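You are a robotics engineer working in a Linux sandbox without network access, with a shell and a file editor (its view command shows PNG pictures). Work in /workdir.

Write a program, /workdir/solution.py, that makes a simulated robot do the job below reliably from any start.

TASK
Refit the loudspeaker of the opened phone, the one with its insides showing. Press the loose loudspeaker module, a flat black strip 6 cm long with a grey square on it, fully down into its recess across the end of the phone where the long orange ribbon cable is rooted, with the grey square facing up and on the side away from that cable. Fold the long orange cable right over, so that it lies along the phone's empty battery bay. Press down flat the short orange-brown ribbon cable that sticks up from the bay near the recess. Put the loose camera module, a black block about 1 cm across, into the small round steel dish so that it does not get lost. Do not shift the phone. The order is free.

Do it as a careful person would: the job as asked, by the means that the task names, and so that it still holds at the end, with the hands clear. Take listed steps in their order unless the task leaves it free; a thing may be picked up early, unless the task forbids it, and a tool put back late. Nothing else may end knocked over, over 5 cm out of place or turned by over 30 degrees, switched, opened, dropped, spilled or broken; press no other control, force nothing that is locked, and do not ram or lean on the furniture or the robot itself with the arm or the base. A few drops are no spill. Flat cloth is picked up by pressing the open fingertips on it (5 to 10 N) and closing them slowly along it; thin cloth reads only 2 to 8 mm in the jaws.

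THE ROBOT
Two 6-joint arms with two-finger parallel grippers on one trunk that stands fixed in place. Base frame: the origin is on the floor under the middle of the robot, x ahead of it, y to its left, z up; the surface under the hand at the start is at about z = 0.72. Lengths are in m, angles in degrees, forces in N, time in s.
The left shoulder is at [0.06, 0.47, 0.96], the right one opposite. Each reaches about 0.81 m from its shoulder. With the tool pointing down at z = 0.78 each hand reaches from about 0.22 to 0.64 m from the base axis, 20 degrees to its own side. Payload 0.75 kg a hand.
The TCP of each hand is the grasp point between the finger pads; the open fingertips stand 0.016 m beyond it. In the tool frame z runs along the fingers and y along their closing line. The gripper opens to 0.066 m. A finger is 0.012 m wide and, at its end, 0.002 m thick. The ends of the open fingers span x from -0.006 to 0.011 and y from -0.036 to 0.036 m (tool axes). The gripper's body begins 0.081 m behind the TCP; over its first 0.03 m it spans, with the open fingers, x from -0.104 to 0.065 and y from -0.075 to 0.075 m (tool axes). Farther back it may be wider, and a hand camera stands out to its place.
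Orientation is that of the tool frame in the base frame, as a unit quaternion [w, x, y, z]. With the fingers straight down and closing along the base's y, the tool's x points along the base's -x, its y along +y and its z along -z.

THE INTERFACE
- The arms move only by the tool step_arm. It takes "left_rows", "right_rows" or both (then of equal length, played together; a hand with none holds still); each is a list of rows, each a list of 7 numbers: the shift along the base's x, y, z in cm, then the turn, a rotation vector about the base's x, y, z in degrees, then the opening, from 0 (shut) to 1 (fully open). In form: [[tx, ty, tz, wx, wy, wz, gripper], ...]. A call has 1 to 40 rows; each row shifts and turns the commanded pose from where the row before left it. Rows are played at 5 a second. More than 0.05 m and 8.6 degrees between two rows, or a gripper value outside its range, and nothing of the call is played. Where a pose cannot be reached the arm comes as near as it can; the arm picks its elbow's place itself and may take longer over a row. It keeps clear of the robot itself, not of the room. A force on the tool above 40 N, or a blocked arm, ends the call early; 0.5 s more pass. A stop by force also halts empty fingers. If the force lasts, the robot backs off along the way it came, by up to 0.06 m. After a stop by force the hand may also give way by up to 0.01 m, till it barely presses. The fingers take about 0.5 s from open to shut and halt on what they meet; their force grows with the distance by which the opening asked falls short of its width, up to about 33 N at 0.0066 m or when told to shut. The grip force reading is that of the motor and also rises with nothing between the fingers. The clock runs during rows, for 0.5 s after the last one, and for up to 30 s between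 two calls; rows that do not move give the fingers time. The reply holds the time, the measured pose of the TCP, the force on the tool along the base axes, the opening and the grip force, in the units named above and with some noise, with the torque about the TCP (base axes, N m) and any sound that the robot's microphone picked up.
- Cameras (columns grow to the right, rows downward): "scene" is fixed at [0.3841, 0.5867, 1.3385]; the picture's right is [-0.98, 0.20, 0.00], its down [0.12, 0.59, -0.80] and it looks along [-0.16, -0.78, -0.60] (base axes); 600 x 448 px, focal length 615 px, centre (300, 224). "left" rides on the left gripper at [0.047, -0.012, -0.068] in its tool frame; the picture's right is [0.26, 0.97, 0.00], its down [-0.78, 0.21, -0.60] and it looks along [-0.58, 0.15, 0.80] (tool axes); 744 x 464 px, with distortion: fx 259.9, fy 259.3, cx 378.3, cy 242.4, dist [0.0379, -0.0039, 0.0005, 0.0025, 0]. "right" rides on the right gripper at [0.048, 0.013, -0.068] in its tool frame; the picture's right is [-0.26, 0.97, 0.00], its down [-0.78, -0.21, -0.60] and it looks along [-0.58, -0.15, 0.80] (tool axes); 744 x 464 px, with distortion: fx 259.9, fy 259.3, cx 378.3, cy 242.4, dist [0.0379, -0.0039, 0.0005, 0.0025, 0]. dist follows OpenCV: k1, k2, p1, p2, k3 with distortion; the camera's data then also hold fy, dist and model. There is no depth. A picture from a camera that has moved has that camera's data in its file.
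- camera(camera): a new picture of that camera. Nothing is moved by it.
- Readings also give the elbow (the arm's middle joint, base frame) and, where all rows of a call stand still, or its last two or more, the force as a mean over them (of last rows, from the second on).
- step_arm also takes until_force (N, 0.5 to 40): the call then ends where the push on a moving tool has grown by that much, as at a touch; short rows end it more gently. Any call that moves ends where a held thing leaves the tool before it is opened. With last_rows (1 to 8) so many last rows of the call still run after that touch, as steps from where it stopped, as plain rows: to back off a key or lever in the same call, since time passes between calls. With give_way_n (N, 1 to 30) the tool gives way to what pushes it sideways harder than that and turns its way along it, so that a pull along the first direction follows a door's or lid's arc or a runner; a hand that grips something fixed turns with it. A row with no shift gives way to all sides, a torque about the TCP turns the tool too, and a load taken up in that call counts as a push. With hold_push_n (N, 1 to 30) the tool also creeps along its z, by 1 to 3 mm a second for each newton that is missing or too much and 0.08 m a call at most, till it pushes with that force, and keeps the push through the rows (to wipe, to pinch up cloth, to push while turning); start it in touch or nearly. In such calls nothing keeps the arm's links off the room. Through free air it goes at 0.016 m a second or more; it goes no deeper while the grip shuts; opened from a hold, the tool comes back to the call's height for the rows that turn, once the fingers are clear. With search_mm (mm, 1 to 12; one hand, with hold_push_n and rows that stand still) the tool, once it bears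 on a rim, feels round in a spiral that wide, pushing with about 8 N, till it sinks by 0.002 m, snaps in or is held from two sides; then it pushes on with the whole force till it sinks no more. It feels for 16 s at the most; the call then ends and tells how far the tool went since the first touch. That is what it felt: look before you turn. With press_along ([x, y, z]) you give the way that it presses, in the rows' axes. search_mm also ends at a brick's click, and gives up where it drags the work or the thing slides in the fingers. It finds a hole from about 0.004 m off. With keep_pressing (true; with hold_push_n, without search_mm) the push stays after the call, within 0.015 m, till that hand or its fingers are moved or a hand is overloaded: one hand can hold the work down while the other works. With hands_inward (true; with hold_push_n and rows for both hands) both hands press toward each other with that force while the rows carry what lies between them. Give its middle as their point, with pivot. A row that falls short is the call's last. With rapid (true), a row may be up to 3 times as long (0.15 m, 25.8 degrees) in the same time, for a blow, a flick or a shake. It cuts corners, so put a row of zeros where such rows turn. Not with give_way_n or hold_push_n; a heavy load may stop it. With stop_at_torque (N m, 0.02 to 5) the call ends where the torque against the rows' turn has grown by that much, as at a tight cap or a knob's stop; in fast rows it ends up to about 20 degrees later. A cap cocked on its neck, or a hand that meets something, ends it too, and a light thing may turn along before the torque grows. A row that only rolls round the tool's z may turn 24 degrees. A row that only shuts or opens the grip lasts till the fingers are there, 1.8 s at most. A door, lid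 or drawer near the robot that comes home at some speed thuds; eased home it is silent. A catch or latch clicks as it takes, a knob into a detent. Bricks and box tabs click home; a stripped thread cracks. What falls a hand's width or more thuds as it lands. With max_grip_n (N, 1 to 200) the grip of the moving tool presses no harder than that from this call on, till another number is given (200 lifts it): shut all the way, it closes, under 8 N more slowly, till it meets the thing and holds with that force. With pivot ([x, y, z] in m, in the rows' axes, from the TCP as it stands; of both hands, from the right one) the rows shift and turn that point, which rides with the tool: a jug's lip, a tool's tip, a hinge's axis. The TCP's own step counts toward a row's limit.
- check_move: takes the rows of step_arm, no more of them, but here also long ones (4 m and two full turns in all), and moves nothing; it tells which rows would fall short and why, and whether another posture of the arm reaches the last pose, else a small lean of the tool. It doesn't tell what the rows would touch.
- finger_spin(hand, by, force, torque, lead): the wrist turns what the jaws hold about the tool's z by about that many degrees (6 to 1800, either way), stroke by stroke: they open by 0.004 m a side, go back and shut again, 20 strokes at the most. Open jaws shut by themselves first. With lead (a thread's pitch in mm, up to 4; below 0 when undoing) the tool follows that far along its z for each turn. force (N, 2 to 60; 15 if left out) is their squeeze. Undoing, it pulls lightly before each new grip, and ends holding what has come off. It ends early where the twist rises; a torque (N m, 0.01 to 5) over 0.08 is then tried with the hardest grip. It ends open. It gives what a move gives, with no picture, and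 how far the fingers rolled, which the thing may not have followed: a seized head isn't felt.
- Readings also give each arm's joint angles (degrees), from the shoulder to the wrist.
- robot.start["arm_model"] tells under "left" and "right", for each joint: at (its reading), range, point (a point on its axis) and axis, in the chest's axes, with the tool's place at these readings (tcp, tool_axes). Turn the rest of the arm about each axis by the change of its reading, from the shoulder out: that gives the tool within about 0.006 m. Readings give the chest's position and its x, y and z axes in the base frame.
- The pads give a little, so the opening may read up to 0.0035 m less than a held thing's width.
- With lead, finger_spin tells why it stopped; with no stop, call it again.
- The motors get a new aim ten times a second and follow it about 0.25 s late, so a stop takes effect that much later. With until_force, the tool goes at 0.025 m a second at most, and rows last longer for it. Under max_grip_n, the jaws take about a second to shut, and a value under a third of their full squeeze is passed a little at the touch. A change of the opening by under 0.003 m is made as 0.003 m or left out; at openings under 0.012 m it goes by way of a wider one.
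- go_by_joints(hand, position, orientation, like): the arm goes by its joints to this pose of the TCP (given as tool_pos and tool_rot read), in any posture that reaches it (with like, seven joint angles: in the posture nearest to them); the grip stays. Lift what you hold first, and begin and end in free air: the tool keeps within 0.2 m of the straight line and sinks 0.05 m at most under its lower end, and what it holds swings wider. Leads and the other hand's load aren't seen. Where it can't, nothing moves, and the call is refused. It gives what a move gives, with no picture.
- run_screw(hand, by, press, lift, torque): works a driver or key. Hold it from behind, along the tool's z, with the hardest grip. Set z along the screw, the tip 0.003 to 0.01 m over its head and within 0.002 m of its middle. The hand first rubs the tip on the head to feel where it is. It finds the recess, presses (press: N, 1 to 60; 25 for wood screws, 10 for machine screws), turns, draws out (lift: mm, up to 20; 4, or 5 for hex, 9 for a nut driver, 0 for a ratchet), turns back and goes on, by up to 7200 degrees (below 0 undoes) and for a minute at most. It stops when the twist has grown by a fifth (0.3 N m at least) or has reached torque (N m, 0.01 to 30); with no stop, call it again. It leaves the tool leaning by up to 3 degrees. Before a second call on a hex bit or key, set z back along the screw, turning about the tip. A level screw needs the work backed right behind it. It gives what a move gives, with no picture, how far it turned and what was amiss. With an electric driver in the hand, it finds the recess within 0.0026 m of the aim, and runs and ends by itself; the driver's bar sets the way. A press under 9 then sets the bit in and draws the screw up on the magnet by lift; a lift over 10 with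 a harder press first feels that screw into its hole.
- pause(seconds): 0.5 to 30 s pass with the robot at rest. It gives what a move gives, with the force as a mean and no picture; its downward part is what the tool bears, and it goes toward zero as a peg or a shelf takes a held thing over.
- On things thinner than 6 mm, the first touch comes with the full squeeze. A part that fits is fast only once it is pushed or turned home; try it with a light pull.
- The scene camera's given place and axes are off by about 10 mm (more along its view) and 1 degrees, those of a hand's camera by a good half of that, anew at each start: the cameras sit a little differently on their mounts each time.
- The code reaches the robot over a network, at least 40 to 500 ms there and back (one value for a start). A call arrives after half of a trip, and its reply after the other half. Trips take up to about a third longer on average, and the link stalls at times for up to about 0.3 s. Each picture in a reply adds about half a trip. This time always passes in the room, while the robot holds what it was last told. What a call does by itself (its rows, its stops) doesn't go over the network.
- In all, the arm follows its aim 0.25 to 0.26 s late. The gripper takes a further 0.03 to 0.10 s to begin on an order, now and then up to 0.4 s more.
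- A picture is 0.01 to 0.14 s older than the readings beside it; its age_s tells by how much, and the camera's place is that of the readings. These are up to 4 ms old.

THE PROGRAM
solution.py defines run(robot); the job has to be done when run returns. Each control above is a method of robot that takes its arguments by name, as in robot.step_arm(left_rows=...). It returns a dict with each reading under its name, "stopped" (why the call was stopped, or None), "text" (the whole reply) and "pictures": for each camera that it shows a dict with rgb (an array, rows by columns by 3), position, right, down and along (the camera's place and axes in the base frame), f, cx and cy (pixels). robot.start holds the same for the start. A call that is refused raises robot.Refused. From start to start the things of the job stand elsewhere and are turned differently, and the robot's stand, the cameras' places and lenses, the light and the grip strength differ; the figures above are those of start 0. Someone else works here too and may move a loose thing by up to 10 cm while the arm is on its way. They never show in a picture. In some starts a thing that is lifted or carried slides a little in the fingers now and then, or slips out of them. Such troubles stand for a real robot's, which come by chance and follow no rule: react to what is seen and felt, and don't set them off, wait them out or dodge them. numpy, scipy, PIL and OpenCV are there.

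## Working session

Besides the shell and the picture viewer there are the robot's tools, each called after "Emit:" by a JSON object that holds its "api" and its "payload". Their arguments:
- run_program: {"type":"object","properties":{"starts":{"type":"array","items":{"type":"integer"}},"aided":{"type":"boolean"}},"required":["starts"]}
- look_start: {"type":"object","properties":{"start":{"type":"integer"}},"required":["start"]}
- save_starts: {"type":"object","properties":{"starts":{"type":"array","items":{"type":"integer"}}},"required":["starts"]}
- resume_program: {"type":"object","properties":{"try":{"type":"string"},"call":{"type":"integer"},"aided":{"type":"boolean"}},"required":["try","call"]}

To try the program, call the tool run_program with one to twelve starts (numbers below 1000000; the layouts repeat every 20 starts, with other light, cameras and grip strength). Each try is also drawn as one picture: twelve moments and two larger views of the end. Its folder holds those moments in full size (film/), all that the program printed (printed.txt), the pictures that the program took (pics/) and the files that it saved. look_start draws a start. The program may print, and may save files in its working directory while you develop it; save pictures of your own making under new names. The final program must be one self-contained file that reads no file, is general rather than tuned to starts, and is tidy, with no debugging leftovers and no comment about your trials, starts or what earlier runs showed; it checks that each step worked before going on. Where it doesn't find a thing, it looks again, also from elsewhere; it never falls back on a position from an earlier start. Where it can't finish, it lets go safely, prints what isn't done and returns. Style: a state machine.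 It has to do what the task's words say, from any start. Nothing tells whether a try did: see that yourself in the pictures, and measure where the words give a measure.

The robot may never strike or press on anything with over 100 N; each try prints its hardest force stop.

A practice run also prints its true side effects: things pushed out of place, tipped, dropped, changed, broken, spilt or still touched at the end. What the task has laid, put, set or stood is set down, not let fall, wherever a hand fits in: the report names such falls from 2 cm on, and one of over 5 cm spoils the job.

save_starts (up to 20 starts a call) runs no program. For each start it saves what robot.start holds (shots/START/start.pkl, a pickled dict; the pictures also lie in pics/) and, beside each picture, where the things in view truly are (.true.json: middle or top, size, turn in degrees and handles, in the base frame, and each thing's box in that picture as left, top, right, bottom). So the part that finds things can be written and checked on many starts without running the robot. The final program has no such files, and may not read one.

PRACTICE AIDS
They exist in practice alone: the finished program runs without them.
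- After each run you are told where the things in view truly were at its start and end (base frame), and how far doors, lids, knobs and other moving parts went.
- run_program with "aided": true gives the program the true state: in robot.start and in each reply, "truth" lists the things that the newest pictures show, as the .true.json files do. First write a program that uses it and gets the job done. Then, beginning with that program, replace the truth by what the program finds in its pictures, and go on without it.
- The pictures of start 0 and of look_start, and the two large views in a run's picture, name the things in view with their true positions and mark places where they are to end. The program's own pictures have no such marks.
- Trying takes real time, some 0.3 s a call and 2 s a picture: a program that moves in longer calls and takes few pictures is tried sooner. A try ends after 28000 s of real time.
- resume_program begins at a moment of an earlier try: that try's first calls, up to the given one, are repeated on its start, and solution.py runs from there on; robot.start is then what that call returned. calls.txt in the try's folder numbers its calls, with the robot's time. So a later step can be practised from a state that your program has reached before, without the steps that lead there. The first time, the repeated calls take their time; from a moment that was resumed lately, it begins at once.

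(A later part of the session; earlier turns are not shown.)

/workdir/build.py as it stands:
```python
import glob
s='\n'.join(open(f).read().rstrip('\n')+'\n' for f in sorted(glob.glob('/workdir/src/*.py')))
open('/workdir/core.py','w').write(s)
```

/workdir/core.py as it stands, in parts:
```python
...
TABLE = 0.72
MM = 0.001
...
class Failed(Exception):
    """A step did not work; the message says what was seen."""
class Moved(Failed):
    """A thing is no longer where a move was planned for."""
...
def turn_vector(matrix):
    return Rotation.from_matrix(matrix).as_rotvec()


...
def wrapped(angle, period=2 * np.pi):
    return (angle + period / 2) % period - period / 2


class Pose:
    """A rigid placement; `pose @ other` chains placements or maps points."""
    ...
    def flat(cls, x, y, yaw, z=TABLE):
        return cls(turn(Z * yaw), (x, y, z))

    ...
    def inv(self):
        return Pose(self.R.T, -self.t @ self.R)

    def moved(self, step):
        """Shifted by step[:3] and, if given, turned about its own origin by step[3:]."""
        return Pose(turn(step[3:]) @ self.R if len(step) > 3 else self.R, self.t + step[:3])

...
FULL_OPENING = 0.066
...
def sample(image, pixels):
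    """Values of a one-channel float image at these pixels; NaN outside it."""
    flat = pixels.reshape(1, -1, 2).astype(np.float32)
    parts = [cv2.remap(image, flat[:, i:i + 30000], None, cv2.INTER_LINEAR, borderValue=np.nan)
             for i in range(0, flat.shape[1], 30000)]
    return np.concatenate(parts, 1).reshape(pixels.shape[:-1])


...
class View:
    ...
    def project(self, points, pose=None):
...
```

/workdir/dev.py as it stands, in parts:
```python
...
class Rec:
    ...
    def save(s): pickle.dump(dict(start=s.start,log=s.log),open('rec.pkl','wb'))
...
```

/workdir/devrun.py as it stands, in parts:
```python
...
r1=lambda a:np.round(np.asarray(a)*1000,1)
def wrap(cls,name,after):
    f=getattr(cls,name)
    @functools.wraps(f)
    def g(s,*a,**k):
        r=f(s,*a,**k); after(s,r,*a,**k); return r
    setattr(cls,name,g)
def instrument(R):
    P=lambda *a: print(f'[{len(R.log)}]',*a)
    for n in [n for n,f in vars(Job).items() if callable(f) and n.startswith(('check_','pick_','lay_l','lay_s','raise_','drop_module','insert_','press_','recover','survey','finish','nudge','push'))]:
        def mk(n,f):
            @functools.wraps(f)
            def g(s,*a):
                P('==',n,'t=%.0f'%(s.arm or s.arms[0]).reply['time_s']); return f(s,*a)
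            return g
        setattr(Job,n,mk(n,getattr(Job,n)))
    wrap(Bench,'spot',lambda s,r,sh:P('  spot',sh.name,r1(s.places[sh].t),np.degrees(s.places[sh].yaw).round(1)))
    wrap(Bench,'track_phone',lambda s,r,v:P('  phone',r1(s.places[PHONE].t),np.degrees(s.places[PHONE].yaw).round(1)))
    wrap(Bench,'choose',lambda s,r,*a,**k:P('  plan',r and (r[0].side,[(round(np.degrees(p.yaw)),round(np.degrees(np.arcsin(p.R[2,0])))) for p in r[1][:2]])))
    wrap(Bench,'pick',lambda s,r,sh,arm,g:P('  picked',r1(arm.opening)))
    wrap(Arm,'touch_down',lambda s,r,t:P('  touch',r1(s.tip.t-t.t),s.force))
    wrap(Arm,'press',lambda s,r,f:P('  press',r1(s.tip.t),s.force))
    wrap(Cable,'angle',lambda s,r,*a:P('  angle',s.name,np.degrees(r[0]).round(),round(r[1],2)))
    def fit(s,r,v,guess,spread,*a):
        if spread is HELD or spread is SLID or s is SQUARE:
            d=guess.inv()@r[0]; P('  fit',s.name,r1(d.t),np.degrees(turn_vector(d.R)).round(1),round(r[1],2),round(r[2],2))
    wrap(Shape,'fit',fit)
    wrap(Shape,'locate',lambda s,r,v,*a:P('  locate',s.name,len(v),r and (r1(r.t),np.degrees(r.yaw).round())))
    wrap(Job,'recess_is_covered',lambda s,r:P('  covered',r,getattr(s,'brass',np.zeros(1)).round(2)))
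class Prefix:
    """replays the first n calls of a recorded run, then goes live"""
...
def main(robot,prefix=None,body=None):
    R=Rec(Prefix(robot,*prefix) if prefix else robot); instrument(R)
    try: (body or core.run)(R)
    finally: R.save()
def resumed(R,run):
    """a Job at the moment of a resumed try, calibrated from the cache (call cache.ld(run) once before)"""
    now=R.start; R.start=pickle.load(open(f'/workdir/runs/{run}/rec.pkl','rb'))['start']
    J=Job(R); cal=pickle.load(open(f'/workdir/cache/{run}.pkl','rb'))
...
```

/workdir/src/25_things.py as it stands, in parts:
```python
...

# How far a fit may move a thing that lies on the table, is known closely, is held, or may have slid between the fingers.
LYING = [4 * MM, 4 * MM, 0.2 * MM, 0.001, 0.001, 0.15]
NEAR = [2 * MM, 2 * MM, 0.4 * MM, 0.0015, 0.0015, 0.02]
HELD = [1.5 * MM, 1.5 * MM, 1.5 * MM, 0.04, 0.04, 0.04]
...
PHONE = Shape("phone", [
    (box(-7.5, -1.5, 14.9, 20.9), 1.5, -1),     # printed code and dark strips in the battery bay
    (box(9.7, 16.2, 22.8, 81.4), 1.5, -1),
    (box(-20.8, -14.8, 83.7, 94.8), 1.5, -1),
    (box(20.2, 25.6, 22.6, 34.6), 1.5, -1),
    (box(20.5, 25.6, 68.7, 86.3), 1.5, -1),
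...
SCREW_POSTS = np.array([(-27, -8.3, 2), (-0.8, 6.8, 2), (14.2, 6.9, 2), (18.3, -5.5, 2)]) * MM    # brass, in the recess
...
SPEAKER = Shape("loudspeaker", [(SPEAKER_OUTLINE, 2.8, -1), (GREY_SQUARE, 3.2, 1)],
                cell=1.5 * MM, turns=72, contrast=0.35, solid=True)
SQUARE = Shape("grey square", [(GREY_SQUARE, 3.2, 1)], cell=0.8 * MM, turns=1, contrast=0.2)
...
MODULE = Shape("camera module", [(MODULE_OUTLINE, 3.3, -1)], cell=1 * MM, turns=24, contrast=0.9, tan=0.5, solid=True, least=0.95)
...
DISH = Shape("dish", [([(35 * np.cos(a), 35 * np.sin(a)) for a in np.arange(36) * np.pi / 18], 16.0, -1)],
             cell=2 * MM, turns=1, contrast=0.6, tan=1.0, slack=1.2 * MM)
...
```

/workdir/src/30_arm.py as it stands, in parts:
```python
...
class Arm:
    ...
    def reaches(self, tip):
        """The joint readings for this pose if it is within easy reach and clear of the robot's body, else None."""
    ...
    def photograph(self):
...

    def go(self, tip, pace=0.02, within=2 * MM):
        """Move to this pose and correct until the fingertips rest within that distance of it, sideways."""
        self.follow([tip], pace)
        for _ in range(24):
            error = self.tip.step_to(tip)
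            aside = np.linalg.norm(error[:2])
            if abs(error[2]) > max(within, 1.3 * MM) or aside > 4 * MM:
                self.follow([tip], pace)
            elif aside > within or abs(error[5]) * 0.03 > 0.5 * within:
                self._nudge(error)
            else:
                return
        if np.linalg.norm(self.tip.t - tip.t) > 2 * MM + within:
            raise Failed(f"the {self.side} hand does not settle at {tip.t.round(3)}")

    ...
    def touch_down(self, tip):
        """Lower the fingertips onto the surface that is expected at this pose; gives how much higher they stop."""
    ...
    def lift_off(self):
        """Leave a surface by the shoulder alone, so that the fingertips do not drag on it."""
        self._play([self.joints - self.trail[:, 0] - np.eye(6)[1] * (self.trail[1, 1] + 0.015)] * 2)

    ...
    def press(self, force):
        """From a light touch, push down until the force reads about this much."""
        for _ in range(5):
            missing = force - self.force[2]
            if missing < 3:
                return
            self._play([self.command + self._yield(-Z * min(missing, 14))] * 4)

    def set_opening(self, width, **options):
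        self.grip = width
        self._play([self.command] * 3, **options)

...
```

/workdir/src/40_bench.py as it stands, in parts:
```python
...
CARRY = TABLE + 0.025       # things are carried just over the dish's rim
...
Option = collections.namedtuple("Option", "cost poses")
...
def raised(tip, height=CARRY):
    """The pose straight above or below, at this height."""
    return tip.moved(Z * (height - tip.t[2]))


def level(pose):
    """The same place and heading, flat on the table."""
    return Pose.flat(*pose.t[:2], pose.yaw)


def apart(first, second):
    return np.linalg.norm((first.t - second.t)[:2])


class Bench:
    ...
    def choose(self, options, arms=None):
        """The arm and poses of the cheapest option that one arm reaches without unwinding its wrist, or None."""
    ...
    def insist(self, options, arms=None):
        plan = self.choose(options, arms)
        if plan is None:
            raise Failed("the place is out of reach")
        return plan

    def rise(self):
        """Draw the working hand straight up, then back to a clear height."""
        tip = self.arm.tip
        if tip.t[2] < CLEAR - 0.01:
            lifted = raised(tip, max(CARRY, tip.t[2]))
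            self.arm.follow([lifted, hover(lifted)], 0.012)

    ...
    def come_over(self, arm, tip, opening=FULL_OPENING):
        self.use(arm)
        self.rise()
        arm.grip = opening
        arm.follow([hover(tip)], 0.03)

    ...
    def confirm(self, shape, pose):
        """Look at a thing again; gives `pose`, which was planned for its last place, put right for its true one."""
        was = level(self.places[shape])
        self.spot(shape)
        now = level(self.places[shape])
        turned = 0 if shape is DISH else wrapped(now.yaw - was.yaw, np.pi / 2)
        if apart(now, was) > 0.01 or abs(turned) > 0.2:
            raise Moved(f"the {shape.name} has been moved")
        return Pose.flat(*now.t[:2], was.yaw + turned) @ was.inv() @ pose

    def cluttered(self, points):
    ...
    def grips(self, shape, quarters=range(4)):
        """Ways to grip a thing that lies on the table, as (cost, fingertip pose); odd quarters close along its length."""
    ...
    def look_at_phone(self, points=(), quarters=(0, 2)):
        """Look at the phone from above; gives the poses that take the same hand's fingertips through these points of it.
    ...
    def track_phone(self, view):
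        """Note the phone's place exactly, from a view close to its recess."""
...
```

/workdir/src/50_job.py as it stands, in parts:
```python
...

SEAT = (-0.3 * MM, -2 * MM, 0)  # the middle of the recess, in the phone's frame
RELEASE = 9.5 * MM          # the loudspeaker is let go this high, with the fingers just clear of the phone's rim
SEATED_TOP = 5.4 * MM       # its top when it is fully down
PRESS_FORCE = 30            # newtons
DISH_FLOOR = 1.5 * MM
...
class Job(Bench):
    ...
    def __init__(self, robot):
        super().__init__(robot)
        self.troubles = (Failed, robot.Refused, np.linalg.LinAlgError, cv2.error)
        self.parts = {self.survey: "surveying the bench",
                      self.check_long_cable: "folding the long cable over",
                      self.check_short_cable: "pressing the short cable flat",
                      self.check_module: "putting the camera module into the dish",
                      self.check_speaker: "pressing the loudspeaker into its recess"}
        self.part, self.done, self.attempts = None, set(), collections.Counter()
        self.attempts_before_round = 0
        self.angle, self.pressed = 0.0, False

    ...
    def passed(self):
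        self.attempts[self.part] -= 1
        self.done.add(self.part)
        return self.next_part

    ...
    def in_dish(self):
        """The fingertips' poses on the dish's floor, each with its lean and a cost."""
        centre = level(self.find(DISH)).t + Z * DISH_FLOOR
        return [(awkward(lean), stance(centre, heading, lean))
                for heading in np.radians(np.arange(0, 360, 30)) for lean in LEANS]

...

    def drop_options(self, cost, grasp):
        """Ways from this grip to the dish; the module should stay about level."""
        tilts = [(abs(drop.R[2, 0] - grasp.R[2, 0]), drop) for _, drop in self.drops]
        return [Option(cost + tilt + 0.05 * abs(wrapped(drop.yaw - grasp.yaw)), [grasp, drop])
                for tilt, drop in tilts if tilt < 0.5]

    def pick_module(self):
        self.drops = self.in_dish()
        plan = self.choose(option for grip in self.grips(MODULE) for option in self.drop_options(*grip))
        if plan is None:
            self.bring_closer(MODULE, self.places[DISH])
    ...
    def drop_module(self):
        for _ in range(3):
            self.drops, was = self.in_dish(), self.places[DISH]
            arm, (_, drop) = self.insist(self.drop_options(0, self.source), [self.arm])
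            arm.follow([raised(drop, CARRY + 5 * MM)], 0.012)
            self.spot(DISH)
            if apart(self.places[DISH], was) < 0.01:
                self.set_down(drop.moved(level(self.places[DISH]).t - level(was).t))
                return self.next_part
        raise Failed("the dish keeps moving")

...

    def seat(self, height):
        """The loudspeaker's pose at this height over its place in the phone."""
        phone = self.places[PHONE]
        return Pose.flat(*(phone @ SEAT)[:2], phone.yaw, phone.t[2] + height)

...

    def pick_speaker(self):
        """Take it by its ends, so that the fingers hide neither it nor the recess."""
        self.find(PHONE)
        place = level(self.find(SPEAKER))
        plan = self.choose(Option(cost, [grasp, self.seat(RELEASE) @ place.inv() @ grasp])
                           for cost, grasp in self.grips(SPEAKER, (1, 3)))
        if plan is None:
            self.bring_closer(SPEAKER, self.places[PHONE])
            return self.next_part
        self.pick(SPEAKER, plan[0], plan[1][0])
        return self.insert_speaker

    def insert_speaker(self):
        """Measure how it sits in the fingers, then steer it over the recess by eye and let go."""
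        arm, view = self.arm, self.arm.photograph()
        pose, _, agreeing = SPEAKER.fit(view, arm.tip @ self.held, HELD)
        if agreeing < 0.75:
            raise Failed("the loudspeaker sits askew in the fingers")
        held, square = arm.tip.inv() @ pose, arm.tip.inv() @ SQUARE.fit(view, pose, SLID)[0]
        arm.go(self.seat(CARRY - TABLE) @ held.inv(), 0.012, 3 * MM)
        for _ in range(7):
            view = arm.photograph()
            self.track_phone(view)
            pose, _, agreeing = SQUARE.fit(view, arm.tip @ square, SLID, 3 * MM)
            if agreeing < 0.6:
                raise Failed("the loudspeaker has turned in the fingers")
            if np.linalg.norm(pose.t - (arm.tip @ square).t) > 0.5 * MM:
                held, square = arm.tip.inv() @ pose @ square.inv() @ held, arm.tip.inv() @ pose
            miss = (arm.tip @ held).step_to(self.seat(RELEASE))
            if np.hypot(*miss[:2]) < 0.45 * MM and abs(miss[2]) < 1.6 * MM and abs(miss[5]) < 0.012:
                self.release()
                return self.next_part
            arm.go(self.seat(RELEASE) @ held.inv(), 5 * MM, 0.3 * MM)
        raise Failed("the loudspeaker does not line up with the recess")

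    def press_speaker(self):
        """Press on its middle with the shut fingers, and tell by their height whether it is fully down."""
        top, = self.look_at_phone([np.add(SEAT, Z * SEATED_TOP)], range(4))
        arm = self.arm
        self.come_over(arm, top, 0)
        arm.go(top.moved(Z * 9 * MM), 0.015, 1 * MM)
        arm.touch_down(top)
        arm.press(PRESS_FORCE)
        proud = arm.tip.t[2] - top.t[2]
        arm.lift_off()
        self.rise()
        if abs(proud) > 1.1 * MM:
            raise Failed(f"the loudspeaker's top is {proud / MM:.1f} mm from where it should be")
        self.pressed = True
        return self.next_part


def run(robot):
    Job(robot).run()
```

```bash
cd /workdir && cp -r src src_old_ctx3 && python3 - <<'E'
import re
p='src/50_job.py'; s=open(p).read()
s=s.replace('''SEAT = (-0.3 * MM, -2 * MM, 0)  # the middle of the recess, in the phone's frame
RELEASE = 9.5 * MM          # the loudspeaker is let go this high, with the fingers just clear of the phone's rim
SEATED_TOP = 5.4 * MM       # its top when it is fully down
''','''SEAT = np.array([-0.3, -1.8, 2.2]) * MM     # the middle of the recess's floor, in the phone's frame
SPEAKER_SIZE = np.array([59.6, 21, 3]) * MM
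RELEASE = 7 * MM            # the loudspeaker is let go this far over that floor, with the fingers just clear of the phone's rim
''')
s=s.replace("self.angle, self.pressed = 0.0, False","self.angle = 0.0         # of the cable that was last looked at\n        self.lie = Pose()       # of the loudspeaker, in its seat's frame\n        self.pressed = False")
a=s.index('    def seat(self, height):'); b=s.index('    def pick_speaker(self):')
s=s[:a]+'''    def seat(self, height=0):
        """The loudspeaker's pose at this height over its place in the phone."""
        phone = self.places[PHONE]
        return Pose.flat(*(phone @ SEAT)[:2], phone.yaw, phone.t[2] + SEAT[2] + height)

    def recess_is_covered(self):
        """The loudspeaker hides the brass screw posts, and its grey square shows at the end away from the long cable."""
        self.look_at_phone()
        view, phone = self.view, self.places[PHONE]
        around = np.array([(x, y, 0) for x in (-1, 0, 1) for y in (-1, 0, 1)]) * 0.7 * MM
        brass = sample(view.tan, view.project(phone @ (SCREW_POSTS[:, None] + around))).max(1)
        return np.median(brass) < 0.15 and SQUARE.fit(view, self.seat(), LYING, 4 * MM)[2] > 0.6

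    def check_speaker(self):
        if self.places.get(SPEAKER) is None and self.recess_is_covered():
            return self.inspect_speaker
        self.pressed = False
        return self.pick_speaker

    def inspect_speaker(self):
        """Tell by a close look at its grey square whether it lies level in the recess or has caught on an edge."""
        above, = self.look_at_phone([SEAT + Z * 0.02], (1, 3))
        self.arm.go(above, 0.015, 3 * MM)
        view = self.arm.photograph()
        self.track_phone(view)
        pose, _, agreeing = SQUARE.fit(view, self.seat(), TILTED, 4 * MM)
        if agreeing < 0.7:
            raise Failed("the loudspeaker is not clear in the picture")
        self.lie = self.seat().inv() @ pose
        if np.hypot(*self.lie.R[2, :2]) > LEVEL or self.lie.t[2] > 1.3 * MM:
            self.pressed = False
            return self.push_speaker
        return self.passed() if self.pressed else self.press_speaker

'''+s[b:]
a=s.index('    def press_speaker(self):'); b=s.index('def run(robot):')
s=s[:a]+'''    def push_speaker(self):
        """Push its highest side inward by closing one finger against it; the other finger stays in free air."""
        side = max((X, -X, Y, -Y), key=lambda side: (self.lie @ (side * SPEAKER_SIZE / 2))[2])
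        along = X * np.clip(600 * MM * self.lie.yaw * side[1], -18 * MM, 18 * MM)
        edge = self.lie @ ((side + Z) * SPEAKER_SIZE / 2 + along)
        home = side * SPEAKER_SIZE / 2 + along + Z * edge[2]
        travel = max((edge - home) @ side, 0) + 2 * MM
        middle = SEAT + home + side * (travel - FULL_OPENING / 2)
        tip, = self.look_at_phone([middle], (1, 3) if side[0] else (0, 2))
        arm = self.arm
        self.come_over(arm, tip)
        arm.go(tip.moved(Z * 8 * MM), 0.015, 1 * MM)
        was = level(self.places[PHONE])
        self.track_phone(arm.photograph())
        arm.go(self.places[PHONE] @ was.inv() @ tip, 4 * MM, 0.4 * MM, 0.5 * MM)
        arm.set_opening(FULL_OPENING - 2 * travel)
        arm.set_opening(FULL_OPENING)
        self.rise()
        return self.next_part

    def press_speaker(self):
        """Press on its middle with the shut fingers."""
        top, = self.look_at_phone([SEAT + Z * SPEAKER_SIZE], range(4))
        arm = self.arm
        self.come_over(arm, top, 0)
        arm.go(top.moved(Z * 9 * MM), 0.015, 1 * MM)
        arm.touch_down(top)
        arm.press(PRESS_FORCE)
        proud = arm.tip.t[2] - top.t[2]
        arm.lift_off()
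        self.rise()
        if abs(proud) > 2.2 * MM:
            raise Failed(f"the loudspeaker's top is {proud / MM:.1f} mm from where it should be")
        self.pressed = True
        return self.next_part


'''+s[b:]
s=s.replace("PRESS_FORCE = 30 ","LEVEL = np.radians(3)       # it lies level when it is seen to tilt by less\nPRESS_FORCE = 30 ")
s=s.replace("arm.go(self.seat(CARRY - TABLE) @ held.inv(), 0.012, 3 * MM)","arm.go(raised(self.seat(), CARRY) @ held.inv(), 0.012, 3 * MM)")
s=s.replace('''    def drop_options(self, cost, grasp):
        """Ways from this grip to the dish; the module should stay about level."""
        tilts = [(abs(drop.R[2, 0] - grasp.R[2, 0]), drop) for _, drop in self.drops]
        return [Option(cost + tilt + 0.05 * abs(wrapped(drop.yaw - grasp.yaw)), [grasp, drop])
                for tilt, drop in tilts if tilt < 0.5]

    def pick_module(self):
        self.drops = self.in_dish()
        plan = self.choose(option for grip in self.grips(MODULE) for option in self.drop_options(*grip))
''','''    def drop_options(self, grips):
        """Ways from these grips to the dish; the module should stay about level."""
        for (cost, grasp), (_, drop) in itertools.product(grips, self.in_dish()):
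            tilt = abs(drop.R[2, 0] - grasp.R[2, 0])
            if tilt < 0.5:
                yield Option(cost + tilt + 0.05 * abs(wrapped(drop.yaw - grasp.yaw)), [grasp, drop])

    def pick_module(self):
        plan = self.choose(self.drop_options(self.grips(MODULE)))
''')
s=s.replace('''            self.drops, was = self.in_dish(), self.places[DISH]
            arm, (_, drop) = self.insist(self.drop_options(0, self.source), [self.arm])
''','''            was = self.places[DISH]
            arm, (_, drop) = self.insist(self.drop_options([(0, self.source)]), [self.arm])
''')
open(p,'w').write(s)
p='src/25_things.py'; s=open(p).read()
s=s.replace("# How far a fit may move a thing that lies on the table, is known closely, is held, or may have slid between the fingers.","# How far a fit may move a thing that lies on the table, may be tilted, is known closely, is held, or may have slid in the grip.")
s=s.replace("NEAR = [","TILTED = [3 * MM, 3 * MM, 2 * MM, 0.1, 0.1, 0.05]\nNEAR = [")
open(p,'w').write(s)
p='src/30_arm.py'; s=open(p).read()
s=s.replace('''    def go(self, tip, pace=0.02, within=2 * MM):
        """Move to this pose and correct until the fingertips rest within that distance of it, sideways."""''','''    def go(self, tip, pace=0.02, within=2 * MM, within_height=1.3 * MM):
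        """Move to this pose and correct until the fingertips rest that close to it, sideways and in height."""''')
s=s.replace("            elif aside > within or abs(error[5]) * 0.03 > 0.5 * within:","            elif aside > within or abs(error[5]) * 0.03 > 0.5 * within or abs(error[2]) > max(within, within_height):")
open(p,'w').write(s)
p='src/40_bench.py'; s=open(p).read()
s=s.replace('''        if apart(now, was) > 0.01 or abs(turned) > 0.2:
            raise Moved(f"the {shape.name} has been moved")
        return Pose.flat(*now.t[:2], was.yaw + turned) @ was.inv() @ pose
''','''        righted = Pose.flat(*now.t[:2], was.yaw + turned) @ was.inv() @ pose
        if apart(now, was) > 0.01 or (abs(turned) > 0.2 and (shape is not MODULE or self.arm.reaches(righted) is None)):
            raise Moved(f"the {shape.name} has been moved")
        return righted
''')
open(p,'w').write(s)
p='devrun.py'; s=open(p).read()
s=s.replace("'finish','nudge','push'","'finish','inspect_','push'")
s=s.replace("P('  covered',r,getattr(s,'brass',np.zeros(1)).round(2)))","P('  covered',r))\n    wrap(Job,'inspect_speaker',lambda s,r:P('  LIE',r1(s.lie.t),np.degrees(turn_vector(s.lie.R)).round(1)))\n    wrap(Bench,'release',lambda s,r:P('  released'))")
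s=s.replace('''    R=Rec(Prefix(robot,*prefix) if prefix else robot); instrument(R)
    try: (body or core.run)(R)
    finally: R.save()''','''    R=Rec(Prefix(robot,*prefix) if prefix else robot); instrument(R)
    out=sys.stdout; sys.stdout=open('log.txt','w',buffering=1)
    try: (body or core.run)(R)
    except BaseException: traceback.print_exc(file=sys.stdout); raise
    finally:
        R.save(); sys.stdout.close(); sys.stdout=out''')
open(p,'w').write(s)
E
python3 build.py && cat > solution.py <<'E'
import sys; sys.path.insert(0,'/workdir')
import devrun
def run(robot): devrun.main(robot)
E
python3 -c "import core"; du -sh runs runs/018_start1; df -h /workdir | tail -1
```

```text
873M	runs
/dev/vda        252G  2.5G   79G   3% /
```

Emit:
{"api": "run_program", "payload": {"starts": [25,29,33,36], "aided": true}}

```text
start 25: the program ran to its end; ended at 922 s after 428 calls; force stops 1, the hardest at 40 N; side effects: none; picture: runs/020_start25/film.png
truly, at the start (base frame, m): old loudspeaker module middle [0.437, 0.05, 0.722], turned -90.0 degrees; phone speaker seat top [0.292, -0.028, 0.722], turned -92.0 degrees; wide orange flat cable middle [0.325, -0.025, 0.742], turned to 60.0 degrees (shut 0.0, open 180.0); short brown flat cable middle [0.271, -0.002, 0.738], turned to 52.0 degrees (shut 0.0, open 100.0); front camera module middle [0.498, 0.033, 0.722], turned -122.0 degrees; steel screw dish middle [0.518, -0.062, 0.728], turned 79.0 degrees; swivel cap middle [0.385, 0.158, 0.728], turned to 0.0 degrees (shut 0.0, open 360.0); blue flux box middle [0.461, 0.244, 0.75], turned -46.0 degrees; precision screwdriver middle [0.339, 0.194, 0.726], turned -37.0 degrees; white pry card middle [0.419, 0.163, 0.72], turned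 -90.0 degrees; wide cable plug middle [0.339, -0.061, 0.791], turned to -11.0 degrees (shut -25.0, open 1.0); sim eject pin middle [0.367, 0.206, 0.72], turned -90.0 degrees; solder paste box middle [0.428, 0.263, 0.738], turned -115.0 degrees; navy tin lid middle [0.399, 0.283, 0.736], turned -90.0 degrees; ribbed pry tool middle [0.301, 0.235, 0.724], turned 171.0 degrees; fine tweezer leaf middle [0.285, 0.168, 0.724], turned to 8.2 degrees (shut 0.0, open 8.0)
truly, at the end (base frame, m): old loudspeaker module middle [0.291, -0.019, 0.727], turned -92.0 degrees; phone speaker seat top [0.29, -0.018, 0.722], turned -92.0 degrees; wide orange flat cable middle [0.324, -0.024, 0.727], turned to -0.0 degrees (shut 0.0, open 180.0); short brown flat cable middle [0.27, 0.016, 0.724], turned to 2.6 degrees (shut 0.0, open 100.0); front camera module middle [0.498, 0.033, 0.722], turned -122.0 degrees; steel screw dish middle [0.518, -0.062, 0.728], turned 79.0 degrees; screen cleaner spray middle [0.44, 0.475, 0.832], turned 0.0 degrees; navy tin lid middle [0.399, 0.283, 0.736], turned -90.0 degrees; amber heat tape roll middle [0.433, 0.308, 0.74], turned -90.0 degrees; wipes box middle [0.502, 0.305, 0.761], turned -47.0 degrees; solder paste box middle [0.428, 0.263, 0.738], turned -115.0 degrees; clear parts tub middle [0.46, 0.298, 0.75], turned -46.0 degrees; blue flux box middle [0.461, 0.244, 0.75], turned -46.0 degrees; black pry card middle [0.389, 0.283, 0.72], turned -90.0 degrees; old blue toothbrush middle [0.297, 0.304, 0.727], turned -90.0 degrees; ribbed pry tool middle [0.301, 0.235, 0.724], turned 171.0 degrees
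truly, parts that move: wide orange flat cable turns from 0 (shut) to 180 (open) degrees: 60 at the start, -0 to 68.7 on the way, -0 at the end; short brown flat cable turns from 0 (shut) to 100 (open) degrees: 52 at the start, 2.6 to 52 on the way, 2.6 at the end; swivel cap turns from 0 (shut) to 360 (open) degrees: 0 at the start, 0 to 0 on the way, 0 at the end; wide cable plug turns from -25 (shut) to 1 (open) degrees: -11 at the start, -25 to -7.3 on the way, -7.4 at the end; fine tweezer leaf turns from 0 (shut) to 8 (open) degrees: 8.2 at the start, 8.2 to 8.2 on the way, 8.2 at the end; screen cleaner spray trigger turns from 0 (shut) to 20 (open) degrees: -0 at the start, -0 to -0 on the way, -0 at the end; old phone battery pull tab turns from -9 (shut) to 180 (open) degrees: -9 at the start, -9 to -9 on the way, -9 at the end; brackets drawer slides from 0 (shut) to 105 (open) mm: 0 at the start, 0 to 0 on the way, 0 at the end

start 29: the program ran to its end; ended at 465 s after 219 calls; force stops 0; side effects: none; picture: runs/020_start29/film.png
truly, at the start (base frame, m): old loudspeaker module middle [0.487, 0.15, 0.722], turned -90.0 degrees; phone speaker seat top [0.342, 0.072, 0.722], turned -92.0 degrees; wide orange flat cable middle [0.375, 0.075, 0.742], turned to 60.0 degrees (shut 0.0, open 180.0); short brown flat cable middle [0.321, 0.098, 0.738], turned to 52.0 degrees (shut 0.0, open 100.0); front camera module middle [0.505, 0.085, 0.722], turned 143.0 degrees; steel screw dish middle [0.546, 0.026, 0.728], turned 25.0 degrees; wide cable plug middle [0.389, 0.038, 0.791], turned to -11.0 degrees (shut -25.0, open 1.0); wide cable middle middle [0.382, 0.058, 0.768], turned to -7.1 degrees (shut -25.0, open 1.0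); old phone battery middle [0.408, -0.016, 0.722], turned -136.0 degrees; old phone battery pull tab middle [0.436, -0.044, 0.722], turned to -9.0 degrees (shut -9.0, open 180.0); old phone battery lead middle [0.43, 0.035, 0.723], turned to -0.1 degrees (shut -10.0, open 170.0); fine tweezer leaf middle [0.335, 0.268, 0.724], turned to 8.2 degrees (shut 0.0, open 8.0); fine tweezers middle [0.343, 0.275, 0.724], turned 1.0 degrees; precision screwdriver middle [0.389, 0.294, 0.726], turned -37.0 degrees; perforated tweezer leaf middle [0.341, 0.307, 0.726], turned to 1.7 degrees (shut 0.0, open 2.0); swivel cap middle [0.435, 0.258, 0.728], turned to 0.0 degrees (shut 0.0, open 360.0)
truly, at the end (base frame, m): old loudspeaker module middle [0.342, 0.071, 0.724], turned -91.0 degrees; phone speaker seat top [0.342, 0.072, 0.722], turned -92.0 degrees; wide orange flat cable middle [0.371, 0.101, 0.727], turned to 180.0 degrees (shut 0.0, open 180.0); short brown flat cable middle [0.321, 0.106, 0.725], turned to 7.4 degrees (shut 0.0, open 100.0); front camera module middle [0.549, 0.023, 0.726], turned 150.0 degrees; steel screw dish middle [0.547, 0.025, 0.728], turned 25.0 degrees; ports drawer middle [0.549, -0.233, 0.839], slid to 0.0 (shut 0.0, open 0.105); small parts cabinet middle [0.545, -0.32, 0.798], turned 90.0 degrees; perforated tweezer leaf middle [0.341, 0.307, 0.726], turned to 1.7 degrees (shut 0.0, open 2.0); ribbed pry tool middle [0.351, 0.335, 0.724], turned 171.0 degrees; precision screwdriver middle [0.389, 0.294, 0.726], turned -37.0 degrees; perforated tweezers middle [0.333, 0.312, 0.723], turned 147.0 degrees; navy tin lid middle [0.449, 0.383, 0.736], turned -90.0 degrees; fine tweezers middle [0.343, 0.275, 0.724], turned 1.0 degrees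; fine tweezer leaf middle [0.335, 0.268, 0.724], turned to 8.2 degrees (shut 0.0, open 8.0); old blue toothbrush middle [0.347, 0.404, 0.727], turned -90.0 degrees
truly, parts that move: wide orange flat cable turns from 0 (shut) to 180 (open) degrees: 60 at the start, 60 to 180 on the way, 180 at the end; short brown flat cable turns from 0 (shut) to 100 (open) degrees: 52 at the start, 7.4 to 52 on the way, 7.4 at the end; wide cable plug turns from -25 (shut) to 1 (open) degrees: -11 at the start, -11 to -3.3 on the way, -3.3 at the end; wide cable middle turns from -25 (shut) to 1 (open) degrees: -7.1 at the start, -7.1 to 1 on the way, 1 at the end; old phone battery pull tab turns from -9 (shut) to 180 (open) degrees: -9 at the start, -9 to -9 on the way, -9 at the end; old phone battery lead turns from -10 (shut) to 170 (open) degrees: -0.1 at the start, -0.1 to -0.1 on the way, -0.1 at the end; fine tweezer leaf turns from 0 (shut) to 8 (open) degrees: 8.2 at the start, 8.2 to 8.2 on the way, 8.2 at the end; perforated tweezer leaf turns from 0 (shut) to 2 (open) degrees: 1.7 at the start, 1.7 to 1.7 on the way, 1.7 at the end

start 33: the program ran to its end; ended at 661 s after 383 calls; force stops 0; side effects: none; picture: runs/020_start33/film.png
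truly, at the start (base frame, m): old loudspeaker module middle [0.437, 0.05, 0.722], turned -90.0 degrees; phone speaker seat top [0.292, -0.028, 0.722], turned -92.0 degrees; wide orange flat cable middle [0.325, -0.025, 0.742], turned to 60.0 degrees (shut 0.0, open 180.0); short brown flat cable middle [0.271, -0.002, 0.738], turned to 52.0 degrees (shut 0.0, open 100.0); front camera module middle [0.471, -0.078, 0.722], turned 130.0 degrees; steel screw dish middle [0.556, -0.092, 0.728], turned -10.0 degrees; wide cable plug middle [0.339, -0.061, 0.791], turned to -11.0 degrees (shut -25.0, open 1.0); precision screwdriver middle [0.338, 0.194, 0.726], turned -37.0 degrees; fine tweezer leaf middle [0.285, 0.168, 0.724], turned to 8.2 degrees (shut 0.0, open 8.0); fine tweezers middle [0.293, 0.175, 0.724], turned 1.0 degrees; swivel cap middle [0.385, 0.159, 0.728], turned to 0.0 degrees (shut 0.0, open 360.0); perforated tweezer leaf middle [0.291, 0.207, 0.726], turned to 1.7 degrees (shut 0.0, open 2.0); perforated tweezers middle [0.283, 0.212, 0.723], turned 147.0 degrees; ribbed pry tool middle [0.301, 0.235, 0.724], turned 171.0 degrees; wide cable middle middle [0.332, -0.042, 0.768], turned to -7.1 degrees (shut -25.0, open 1.0); sim eject pin middle [0.367, 0.206, 0.72], turned -90.0 degrees
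truly, at the end (base frame, m): old loudspeaker module middle [0.293, -0.031, 0.727], turned -92.0 degrees; phone speaker seat top [0.293, -0.03, 0.722], turned -91.0 degrees; wide orange flat cable middle [0.327, -0.036, 0.727], turned to -0.0 degrees (shut 0.0, open 180.0); short brown flat cable middle [0.272, 0.004, 0.724], turned to 5.2 degrees (shut 0.0, open 100.0); front camera module middle [0.562, -0.091, 0.726], turned 180.0 degrees; steel screw dish middle [0.556, -0.092, 0.728], turned -10.0 degrees; screen cleaner spray trigger middle [0.409, 0.475, 0.9], turned to -0.0 degrees (shut 0.0, open 20.0); ports drawer middle [0.499, -0.333, 0.839], slid to 0.0 (shut 0.0, open 0.105); cameras drawer middle [0.499, -0.42, 0.839], slid to 0.0 (shut 0.0, open 0.105); brackets drawer middle [0.499, -0.333, 0.788], slid to 0.0 (shut 0.0, open 0.105); screen cleaner spray middle [0.44, 0.475, 0.832], turned 0.0 degrees; small parts cabinet middle [0.495, -0.42, 0.798], turned 90.0 degrees; navy tin lid middle [0.399, 0.283, 0.736], turned -90.0 degrees; stickers box middle [0.473, 0.343, 0.754], turned -45.0 degrees; amber heat tape roll middle [0.433, 0.308, 0.74], turned -90.0 degrees; navy tip cleaner tin middle [0.399, 0.283, 0.73], turned -90.0 degrees
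truly, parts that move: wide orange flat cable turns from 0 (shut) to 180 (open) degrees: 60 at the start, -0 to 60 on the way, -0 at the end; short brown flat cable turns from 0 (shut) to 100 (open) degrees: 52 at the start, 5.2 to 52 on the way, 5.2 at the end; wide cable plug turns from -25 (shut) to 1 (open) degrees: -11 at the start, -11.3 to -8 on the way, -8 at the end; fine tweezer leaf turns from 0 (shut) to 8 (open) degrees: 8.2 at the start, 8.2 to 8.2 on the way, 8.2 at the end; swivel cap turns from 0 (shut) to 360 (open) degrees: 0 at the start, 0 to 0 on the way, 0 at the end; perforated tweezer leaf turns from 0 (shut) to 2 (open) degrees: 1.7 at the start, 1.7 to 1.7 on the way, 1.7 at the end; wide cable middle turns from -25 (shut) to 1 (open) degrees: -7.1 at the start, -8.2 to 0.9 on the way, 0.9 at the end; screen cleaner spray trigger turns from 0 (shut) to 20 (open) degrees: -0 at the start, -0 to -0 on the way, -0 at the end

start 36: the program ran to its end; ended at 898 s after 381 calls; force stops 0; side effects: phone was pushed out of place; picture: runs/020_start36/film.png
truly, at the start (base frame, m): old loudspeaker module middle [0.437, 0.0, 0.722], turned -90.0 degrees; wide orange flat cable middle [0.325, -0.075, 0.742], turned to 60.0 degrees (shut 0.0, open 180.0); short brown flat cable middle [0.271, -0.052, 0.738], turned to 52.0 degrees (shut 0.0, open 100.0); front camera module middle [0.45, -0.117, 0.722], turned -178.0 degrees; steel screw dish middle [0.536, -0.136, 0.728], turned -135.0 degrees; ports drawer middle [0.499, -0.383, 0.839], slid to 0.0 (shut 0.0, open 0.105); brackets drawer middle [0.499, -0.383, 0.788], slid to 0.0 (shut 0.0, open 0.105); wide cable plug middle [0.339, -0.111, 0.791], turned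 to -11.0 degrees (shut -25.0, open 1.0); old phone battery pull tab middle [0.386, -0.194, 0.722], turned to -9.0 degrees (shut -9.0, open 180.0); new phone battery lead middle [0.517, -0.251, 0.723], turned to -0.1 degrees (shut -10.0, open 170.0); cameras drawer middle [0.499, -0.47, 0.839], slid to 0.0 (shut 0.0, open 0.105); old phone battery middle [0.358, -0.166, 0.722], turned -136.0 degrees; wide cable middle middle [0.332, -0.092, 0.768], turned to -7.1 degrees (shut -25.0, open 1.0); scrap drawer middle [0.499, -0.383, 0.737], slid to 0.0 (shut 0.0, open 0.105); new phone battery middle [0.568, -0.23, 0.722], turned 0.0 degrees; swivel cap middle [0.385, 0.109, 0.728], turned to 0.0 degrees (shut 0.0, open 360.0)
truly, at the end (base frame, m): old loudspeaker module middle [0.328, -0.078, 0.722], turned -121.0 degrees; phone speaker seat top [0.209, -0.073, 0.722], turned -121.0 degrees; wide orange flat cable middle [0.244, -0.075, 0.744], turned to 102.4 degrees (shut 0.0, open 180.0); short brown flat cable middle [0.208, -0.033, 0.723], turned to -0.0 degrees (shut 0.0, open 100.0); front camera module middle [0.539, -0.135, 0.726], turned -180.0 degrees; steel screw dish middle [0.536, -0.136, 0.728], turned -135.0 degrees; ports drawer middle [0.499, -0.383, 0.839], slid to 0.0 (shut 0.0, open 0.105); screen cleaner spray middle [0.44, 0.425, 0.832], turned 0.0 degrees; cameras drawer middle [0.499, -0.47, 0.839], slid to 0.0 (shut 0.0, open 0.105); brackets drawer middle [0.499, -0.383, 0.788], slid to 0.0 (shut 0.0, open 0.105); stickers box middle [0.473, 0.293, 0.754], turned -45.0 degrees; small parts cabinet middle [0.495, -0.47, 0.798], turned 90.0 degrees; amber heat tape roll middle [0.433, 0.258, 0.74], turned -90.0 degrees; navy tin lid middle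 [0.399, 0.233, 0.736], turned -90.0 degrees; wipes box middle [0.502, 0.255, 0.761], turned -47.0 degrees; clear parts tub middle [0.46, 0.248, 0.75], turned -46.0 degrees
truly, parts that move: wide orange flat cable turns from 0 (shut) to 180 (open) degrees: 60 at the start, 60 to 109.8 on the way, 102.4 at the end; short brown flat cable turns from 0 (shut) to 100 (open) degrees: 52 at the start, -0 to 52 on the way, -0 at the end; ports drawer slides from 0 (shut) to 105 (open) mm: 0 at the start, 0 to 0 on the way, 0 at the end; brackets drawer slides from 0 (shut) to 105 (open) mm: 0 at the start, 0 to 0 on the way, 0 at the end; wide cable plug turns from -25 (shut) to 1 (open) degrees: -11 at the start, -25 to -6.7 on the way, -25 at the end; old phone battery pull tab turns from -9 (shut) to 180 (open) degrees: -9 at the start, -9 to -9 on the way, -9 at the end; new phone battery lead turns from -10 (shut) to 170 (open) degrees: -0.1 at the start, -0.1 to -0.1 on the way, -0.1 at the end; cameras drawer slides from 0 (shut) to 105 (open) mm: 0 at the start, 0 to 0 on the way, 0 at the end
```

```bash
cd /workdir && head -70 runs/020_start25/log.txt | cut -c1-220
```

```text
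[0] == survey t=0
   [call 1 truth] spk=(0.437, 0.05, 0.722, -90.0, 0) seat=(0.292, -0.028, 0.722, -92.0, None) root=60.0 short=52.0 mod=(0.498, 0.033, 0.722, -122.0, 0) dish=(0.518, -0.062, 0.728, 79.0, 0) plug=-11.0 mid=-7.1
[30]   locate phone 12 (array([289.6, -28.3, 719.7]), np.float64(-2.0))
[30]   locate loudspeaker 12 (array([434.5,  48.6, 719.8]), np.float64(0.0))
[30]   locate camera module 12 (array([494.4,  30.5, 720. ]), np.float64(-122.0))
[30]   locate dish 12 (array([513.2, -62. , 720.4]), np.float64(-1.0))
[30] == check_long_cable t=66
[30]   plan ('left', [(178, 5)])
[35]   spot phone [291.  -29.4 719.3] -1.6
[35]   angle long cable 107.0 0.15
check_long_cable: the long cable is not clear in the picture
[35] == recover t=103
[38] == check_long_cable t=110
[38]   plan ('left', [(178, 5)])
[41]   spot phone [291.  -29.3 719.2] -1.7
[41]   angle long cable 105.0 0.15
check_long_cable: the long cable is not clear in the picture
[41] == recover t=116
[44] == check_long_cable t=123
[44]   plan ('left', [(178, 5)])
[47]   spot phone [290.8 -29.4 719.3] -1.6
[47]   angle long cable 105.0 0.15
check_long_cable: the long cable is not clear in the picture
[47] == recover t=128
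[50] == check_long_cable t=135
[50]   plan ('left', [(178, 5)])
[53]   spot phone [290.9 -29.4 719.2] -1.7
[53]   angle long cable 103.0 0.15
check_long_cable: the long cable is not clear in the picture
[53] == recover t=141
[56] == check_long_cable t=148
[56]   plan ('left', [(178, 5)])
[59]   spot phone [291.  -29.1 719.2] -1.7
[59]   angle long cable 107.0 0.15
check_long_cable: the long cable is not clear in the picture
[59] == recover t=153
[62] == check_long_cable t=160
[62]   plan ('left', [(178, 5)])
[65]   spot phone [290.9 -29.3 719.3] -1.7
[65]   angle long cable 106.0 0.15
check_long_cable: the long cable is not clear in the picture
[65] == recover t=166
[68] == check_long_cable t=173
[68]   plan ('left', [(178, 5)])
[71]   spot phone [290.9 -29.  719.3] -1.7
[71]   angle long cable 107.0 0.15
check_long_cable: the long cable is not clear in the picture
[71] == recover t=178
[74] == check_long_cable t=185
[74]   plan ('left', [(178, 5)])
[77]   spot phone [290.8 -29.4 719.2] -1.6
[77]   angle long cable 106.0 0.15
check_long_cable: the long cable is not clear in the picture
[77] == recover t=191
[80] == check_short_cable t=198
[80]   plan ('left', [(178, 5)])
[83]   spot phone [290.7 -29.3 719.3] -1.6
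[83]   angle short cable 50.0 0.92
[83] == lay_short_cable t=203
[83]   plan ('left', [(178, 5), (178, 5)])
[85]   spot phone [290.9 -29.3 719.3] -1.7
   [call 89 truth] root=59.9 short=5.0 mid=-7.3 plug=-11.1
   [call 90 truth] seat=(0.292, -0.029, 0.722, -92.0, None) short=4.9 mid=-7.4
   [call 91 truth] mid=-7.5 plug=-11.2
[91]   touch [-0.5  0.   2.2] [ 4.  -8.9 12.7]
   [call 92 truth] seat=(0.293, -0.029, 0.722, -91.0, None) root=59.8 mid=-7.9
[93] == check_short_cable t=225
[93]   plan ('left', [(178, 5)])
[96]   spot phone [292.1 -30.8 719.2] -1.5
[96]   angle short cable -4.0 0.97
```

```bash
cd /workdir && head -50 runs/020_start36/log.txt | cut -c1-220
```

```text
[0] == survey t=0
   [call 1 truth] spk=(0.437, 0.0, 0.722, -90.0, 0) root=60.0 short=52.0 mod=(0.45, -0.117, 0.722, -178.0, 0) dish=(0.536, -0.136, 0.728, -135.0, 0) plug=-11.0 mid=-7.1
   [call 7 truth] seat=(0.292, -0.078, 0.722, -92.0, None)
[30]   locate phone 12 (array([287.2, -77.3, 719.4]), np.float64(-2.0))
[30]   locate loudspeaker 12 (array([431.9,   0.1, 719.9]), np.float64(-0.0))
[30]   locate camera module 12 (array([ 442.1, -116.7,  720. ]), np.float64(179.0))
[30]   locate dish 12 (array([ 529.2, -135.7,  720.3]), np.float64(13.0))
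[30] == check_long_cable t=68
[30]   plan ('right', [(178, 5)])
[32]   spot phone [287.9 -77.2 719.1] -1.7
[32]   angle long cable 125.0 0.41
[32] == raise_long_cable t=96
[32]   plan ('right', [(178, 5), (178, 5)])
[34]   spot phone [287.8 -77.2 719.1] -1.8
   [call 39 truth] root=109.6 plug=-6.9 mid=1.0
   [call 40 truth] root=109.7 plug=-6.8
[40] == check_long_cable t=119
[40]   plan ('right', [(178, 5)])
[42]   spot phone [288.  -77.1 719.1] -1.7
[42]   angle long cable 140.0 0.14
check_long_cable: the long cable is not clear in the picture
[42] == recover t=121
[45] == check_long_cable t=41
[45]   plan ('right', [(178, 5)])
[48]   spot phone [287.7 -77.2 719.2] -1.7
[48]   angle long cable 136.0 0.13
check_long_cable: the long cable is not clear in the picture
[48] == recover t=134
[51] == check_long_cable t=41
[51]   plan ('right', [(178, 5)])
[54]   spot phone [287.8 -77.2 719.1] -1.7
[54]   angle long cable 145.0 0.12
check_long_cable: the long cable is not clear in the picture
[54] == recover t=147
[57] == check_long_cable t=41
[57]   plan ('right', [(178, 5)])
[60]   spot phone [287.9 -77.2 719.1] -1.7
[60]   angle long cable 70.0 0.13
check_long_cable: the long cable is not clear in the picture
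[60] == recover t=160
[63] == check_long_cable t=41
[63]   plan ('right', [(178, 5)])
[66]   spot phone [288.  -77.2 719.1] -1.8
[66]   angle long cable 148.0 0.12
check_long_cable: the long cable is not clear in the picture
[66] == recover t=172
[69] == check_long_cable t=41
[69]   plan ('right', [(178, 5)])
[72]   spot phone [287.9 -76.9 719.1] -1.7
[72]   angle long cable 135.0 0.13
```

```bash
cd /workdir && cat cache.py load.py mont.py | head -80; ls runs/020_start25/pics | head -30; ls runs/020_start36/pics | sed -n 1,60p | tr '\n' ' '
```

```text
from load import *
import os,glob,sys
def ld(run):
    run=run.rstrip('/'); f='/workdir/cache/'+os.path.basename(run)+'.pkl'
    arms,views=load(run)
    if not os.path.exists(f):
        out={}
        t=time.time(); r=calibrate(list(arms.values()),[v for a in arms.values() for v in [v for v in views if v.arm is a][:6]])
        for s,a in arms.items():
            out[s]=(a.mount.R,a.mount.t,a.offsets); print(run,s,np.degrees(a.offsets[:8]).round(2),(a.offsets[8:]*1000).round(1))
        print(r,round(time.time()-t,1))
        pickle.dump(out,open(f,'wb'))
    for s,(R,t,o) in pickle.load(open(f,'rb')).items(): arms[s].mount=Pose(R,t); arms[s].offsets=o
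    for v in views: v.pose=v.arm.modelled(v.joints)@v.arm.mount
    return arms,views
RUNS=['runs/007_start1']+sorted(glob.glob('runs/009_start*'))
if __name__=='__main__':
    os.makedirs('cache',exist_ok=True)
    for r in RUNS[int(sys.argv[1])::2]: ld(r)
from core import *
from dev import *
import pickle,time
def load(run):
    """views of a recorded run, per arm, with truth"""
    R=Replay(run); arms={s:Arm(R,s) for s in ('left','right')}
    views=[]; T={}
    for t in R.start.get('truth',[]) or []: T[t['name']]=t
    for n,(name,kw,r) in enumerate(R.rec):
        T=dict(T)
        for t in r.get('truth',[]) or []: T[t['name']]=t
        if name=='camera':
            if kw['camera']=='scene': continue
            a=arms[kw['camera']]; R.n=n; v=a.photograph(); v.truth=T; v.call=n+1; v.seen={t['name'] for t in r.get('truth',[]) or []}; views.append(v)
        elif 'left_tool_pos' in r:
            for a in arms.values(): a._take(r)
    try:
        for v,t in zip(views,pickle.load(open(run+'/tags.pkl','rb'))): v.tag=t[1]
    except FileNotFoundError: pass
    return arms,views
import sys,cv2,numpy as np
def mont(ims,cols,out,labels=None):
    h=max(i.shape[0] for i in ims); w=max(i.shape[1] for i in ims)
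    rows=(len(ims)+cols-1)//cols
    M=np.zeros((rows*h,cols*w,3),np.uint8)
    for k,i in enumerate(ims):
        if i.ndim==2: i=cv2.cvtColor(i,cv2.COLOR_GRAY2BGR)
        i=np.ascontiguousarray(i)
        if labels: cv2.putText(i,str(labels[k]),(4,16),0,0.5,(0,255,255),1)
        M[k//cols*h:k//cols*h+i.shape[0],k%cols*w:k%cols*w+i.shape[1]]=i
    cv2.imwrite(out,M)
if __name__=='__main__':
    cols=int(sys.argv[1]); fs=sys.argv[2:]
    mont([cv2.imread(f) for f in fs],cols,'/workdir/v/m.png',[f.split('/')[-1] for f in fs])
000_left.json
000_left.png
000_right.json
000_right.png
000_scene.json
000_scene.png
006_left.json
006_left.png
009_left.json
009_left.png
012_left.json
012_left.png
014_left.json
014_left.png
017_left.json
017_left.png
019_left.json
019_left.png
026_right.json
026_right.png
028_right.json
028_right.png
031_right.json
031_right.png
033_right.json
033_right.png
036_right.json
036_right.png
038_right.json
038_right.png
000_left.json 000_left.png 000_right.json 000_right.png 000_scene.json 000_scene.png 006_left.json 006_left.png 009_left.json 009_left.png 012_left.json 012_left.png 014_left.json 014_left.png 017_left.json 017_left.png 019_left.json 019_left.png 026_right.json 026_right.png 028_right.json 028_right.png 032_right.json 032_right.png 034_right.json 034_right.png 037_right.json 037_right.png 039_right.json 039_right.png 042_right.json 042_right.png 044_right.json 044_right.png 055_right.json 055_right.png 063_right.json 063_right.png 070_right.json 070_right.png 078_right.json 078_right.png 085_right.json 085_right.png 092_right.json 092_right.png 099_right.json 099_right.png 106_right.json 106_right.png 108_right.json 108_right.png 122_right.json 122_right.png 125_right.json 125_right.png 127_right.json 127_right.png 140_right.json 140_right.png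 
```

```bash
cd /workdir && ls runs/020_start25/pics | grep png | sed -n 16,20p; python3 mont.py 2 runs/020_start25/pics/$(ls runs/020_start25/pics | grep png | sed -n 16p) runs/020_start36/pics/042_right.png runs/020_start36/pics/055_right.png runs/020_start33/pics/$(ls runs/020_start33/pics | grep png | sed -n 16p)
```

```text
045_left.png
053_left.png
060_left.png
068_left.png
075_left.png
```

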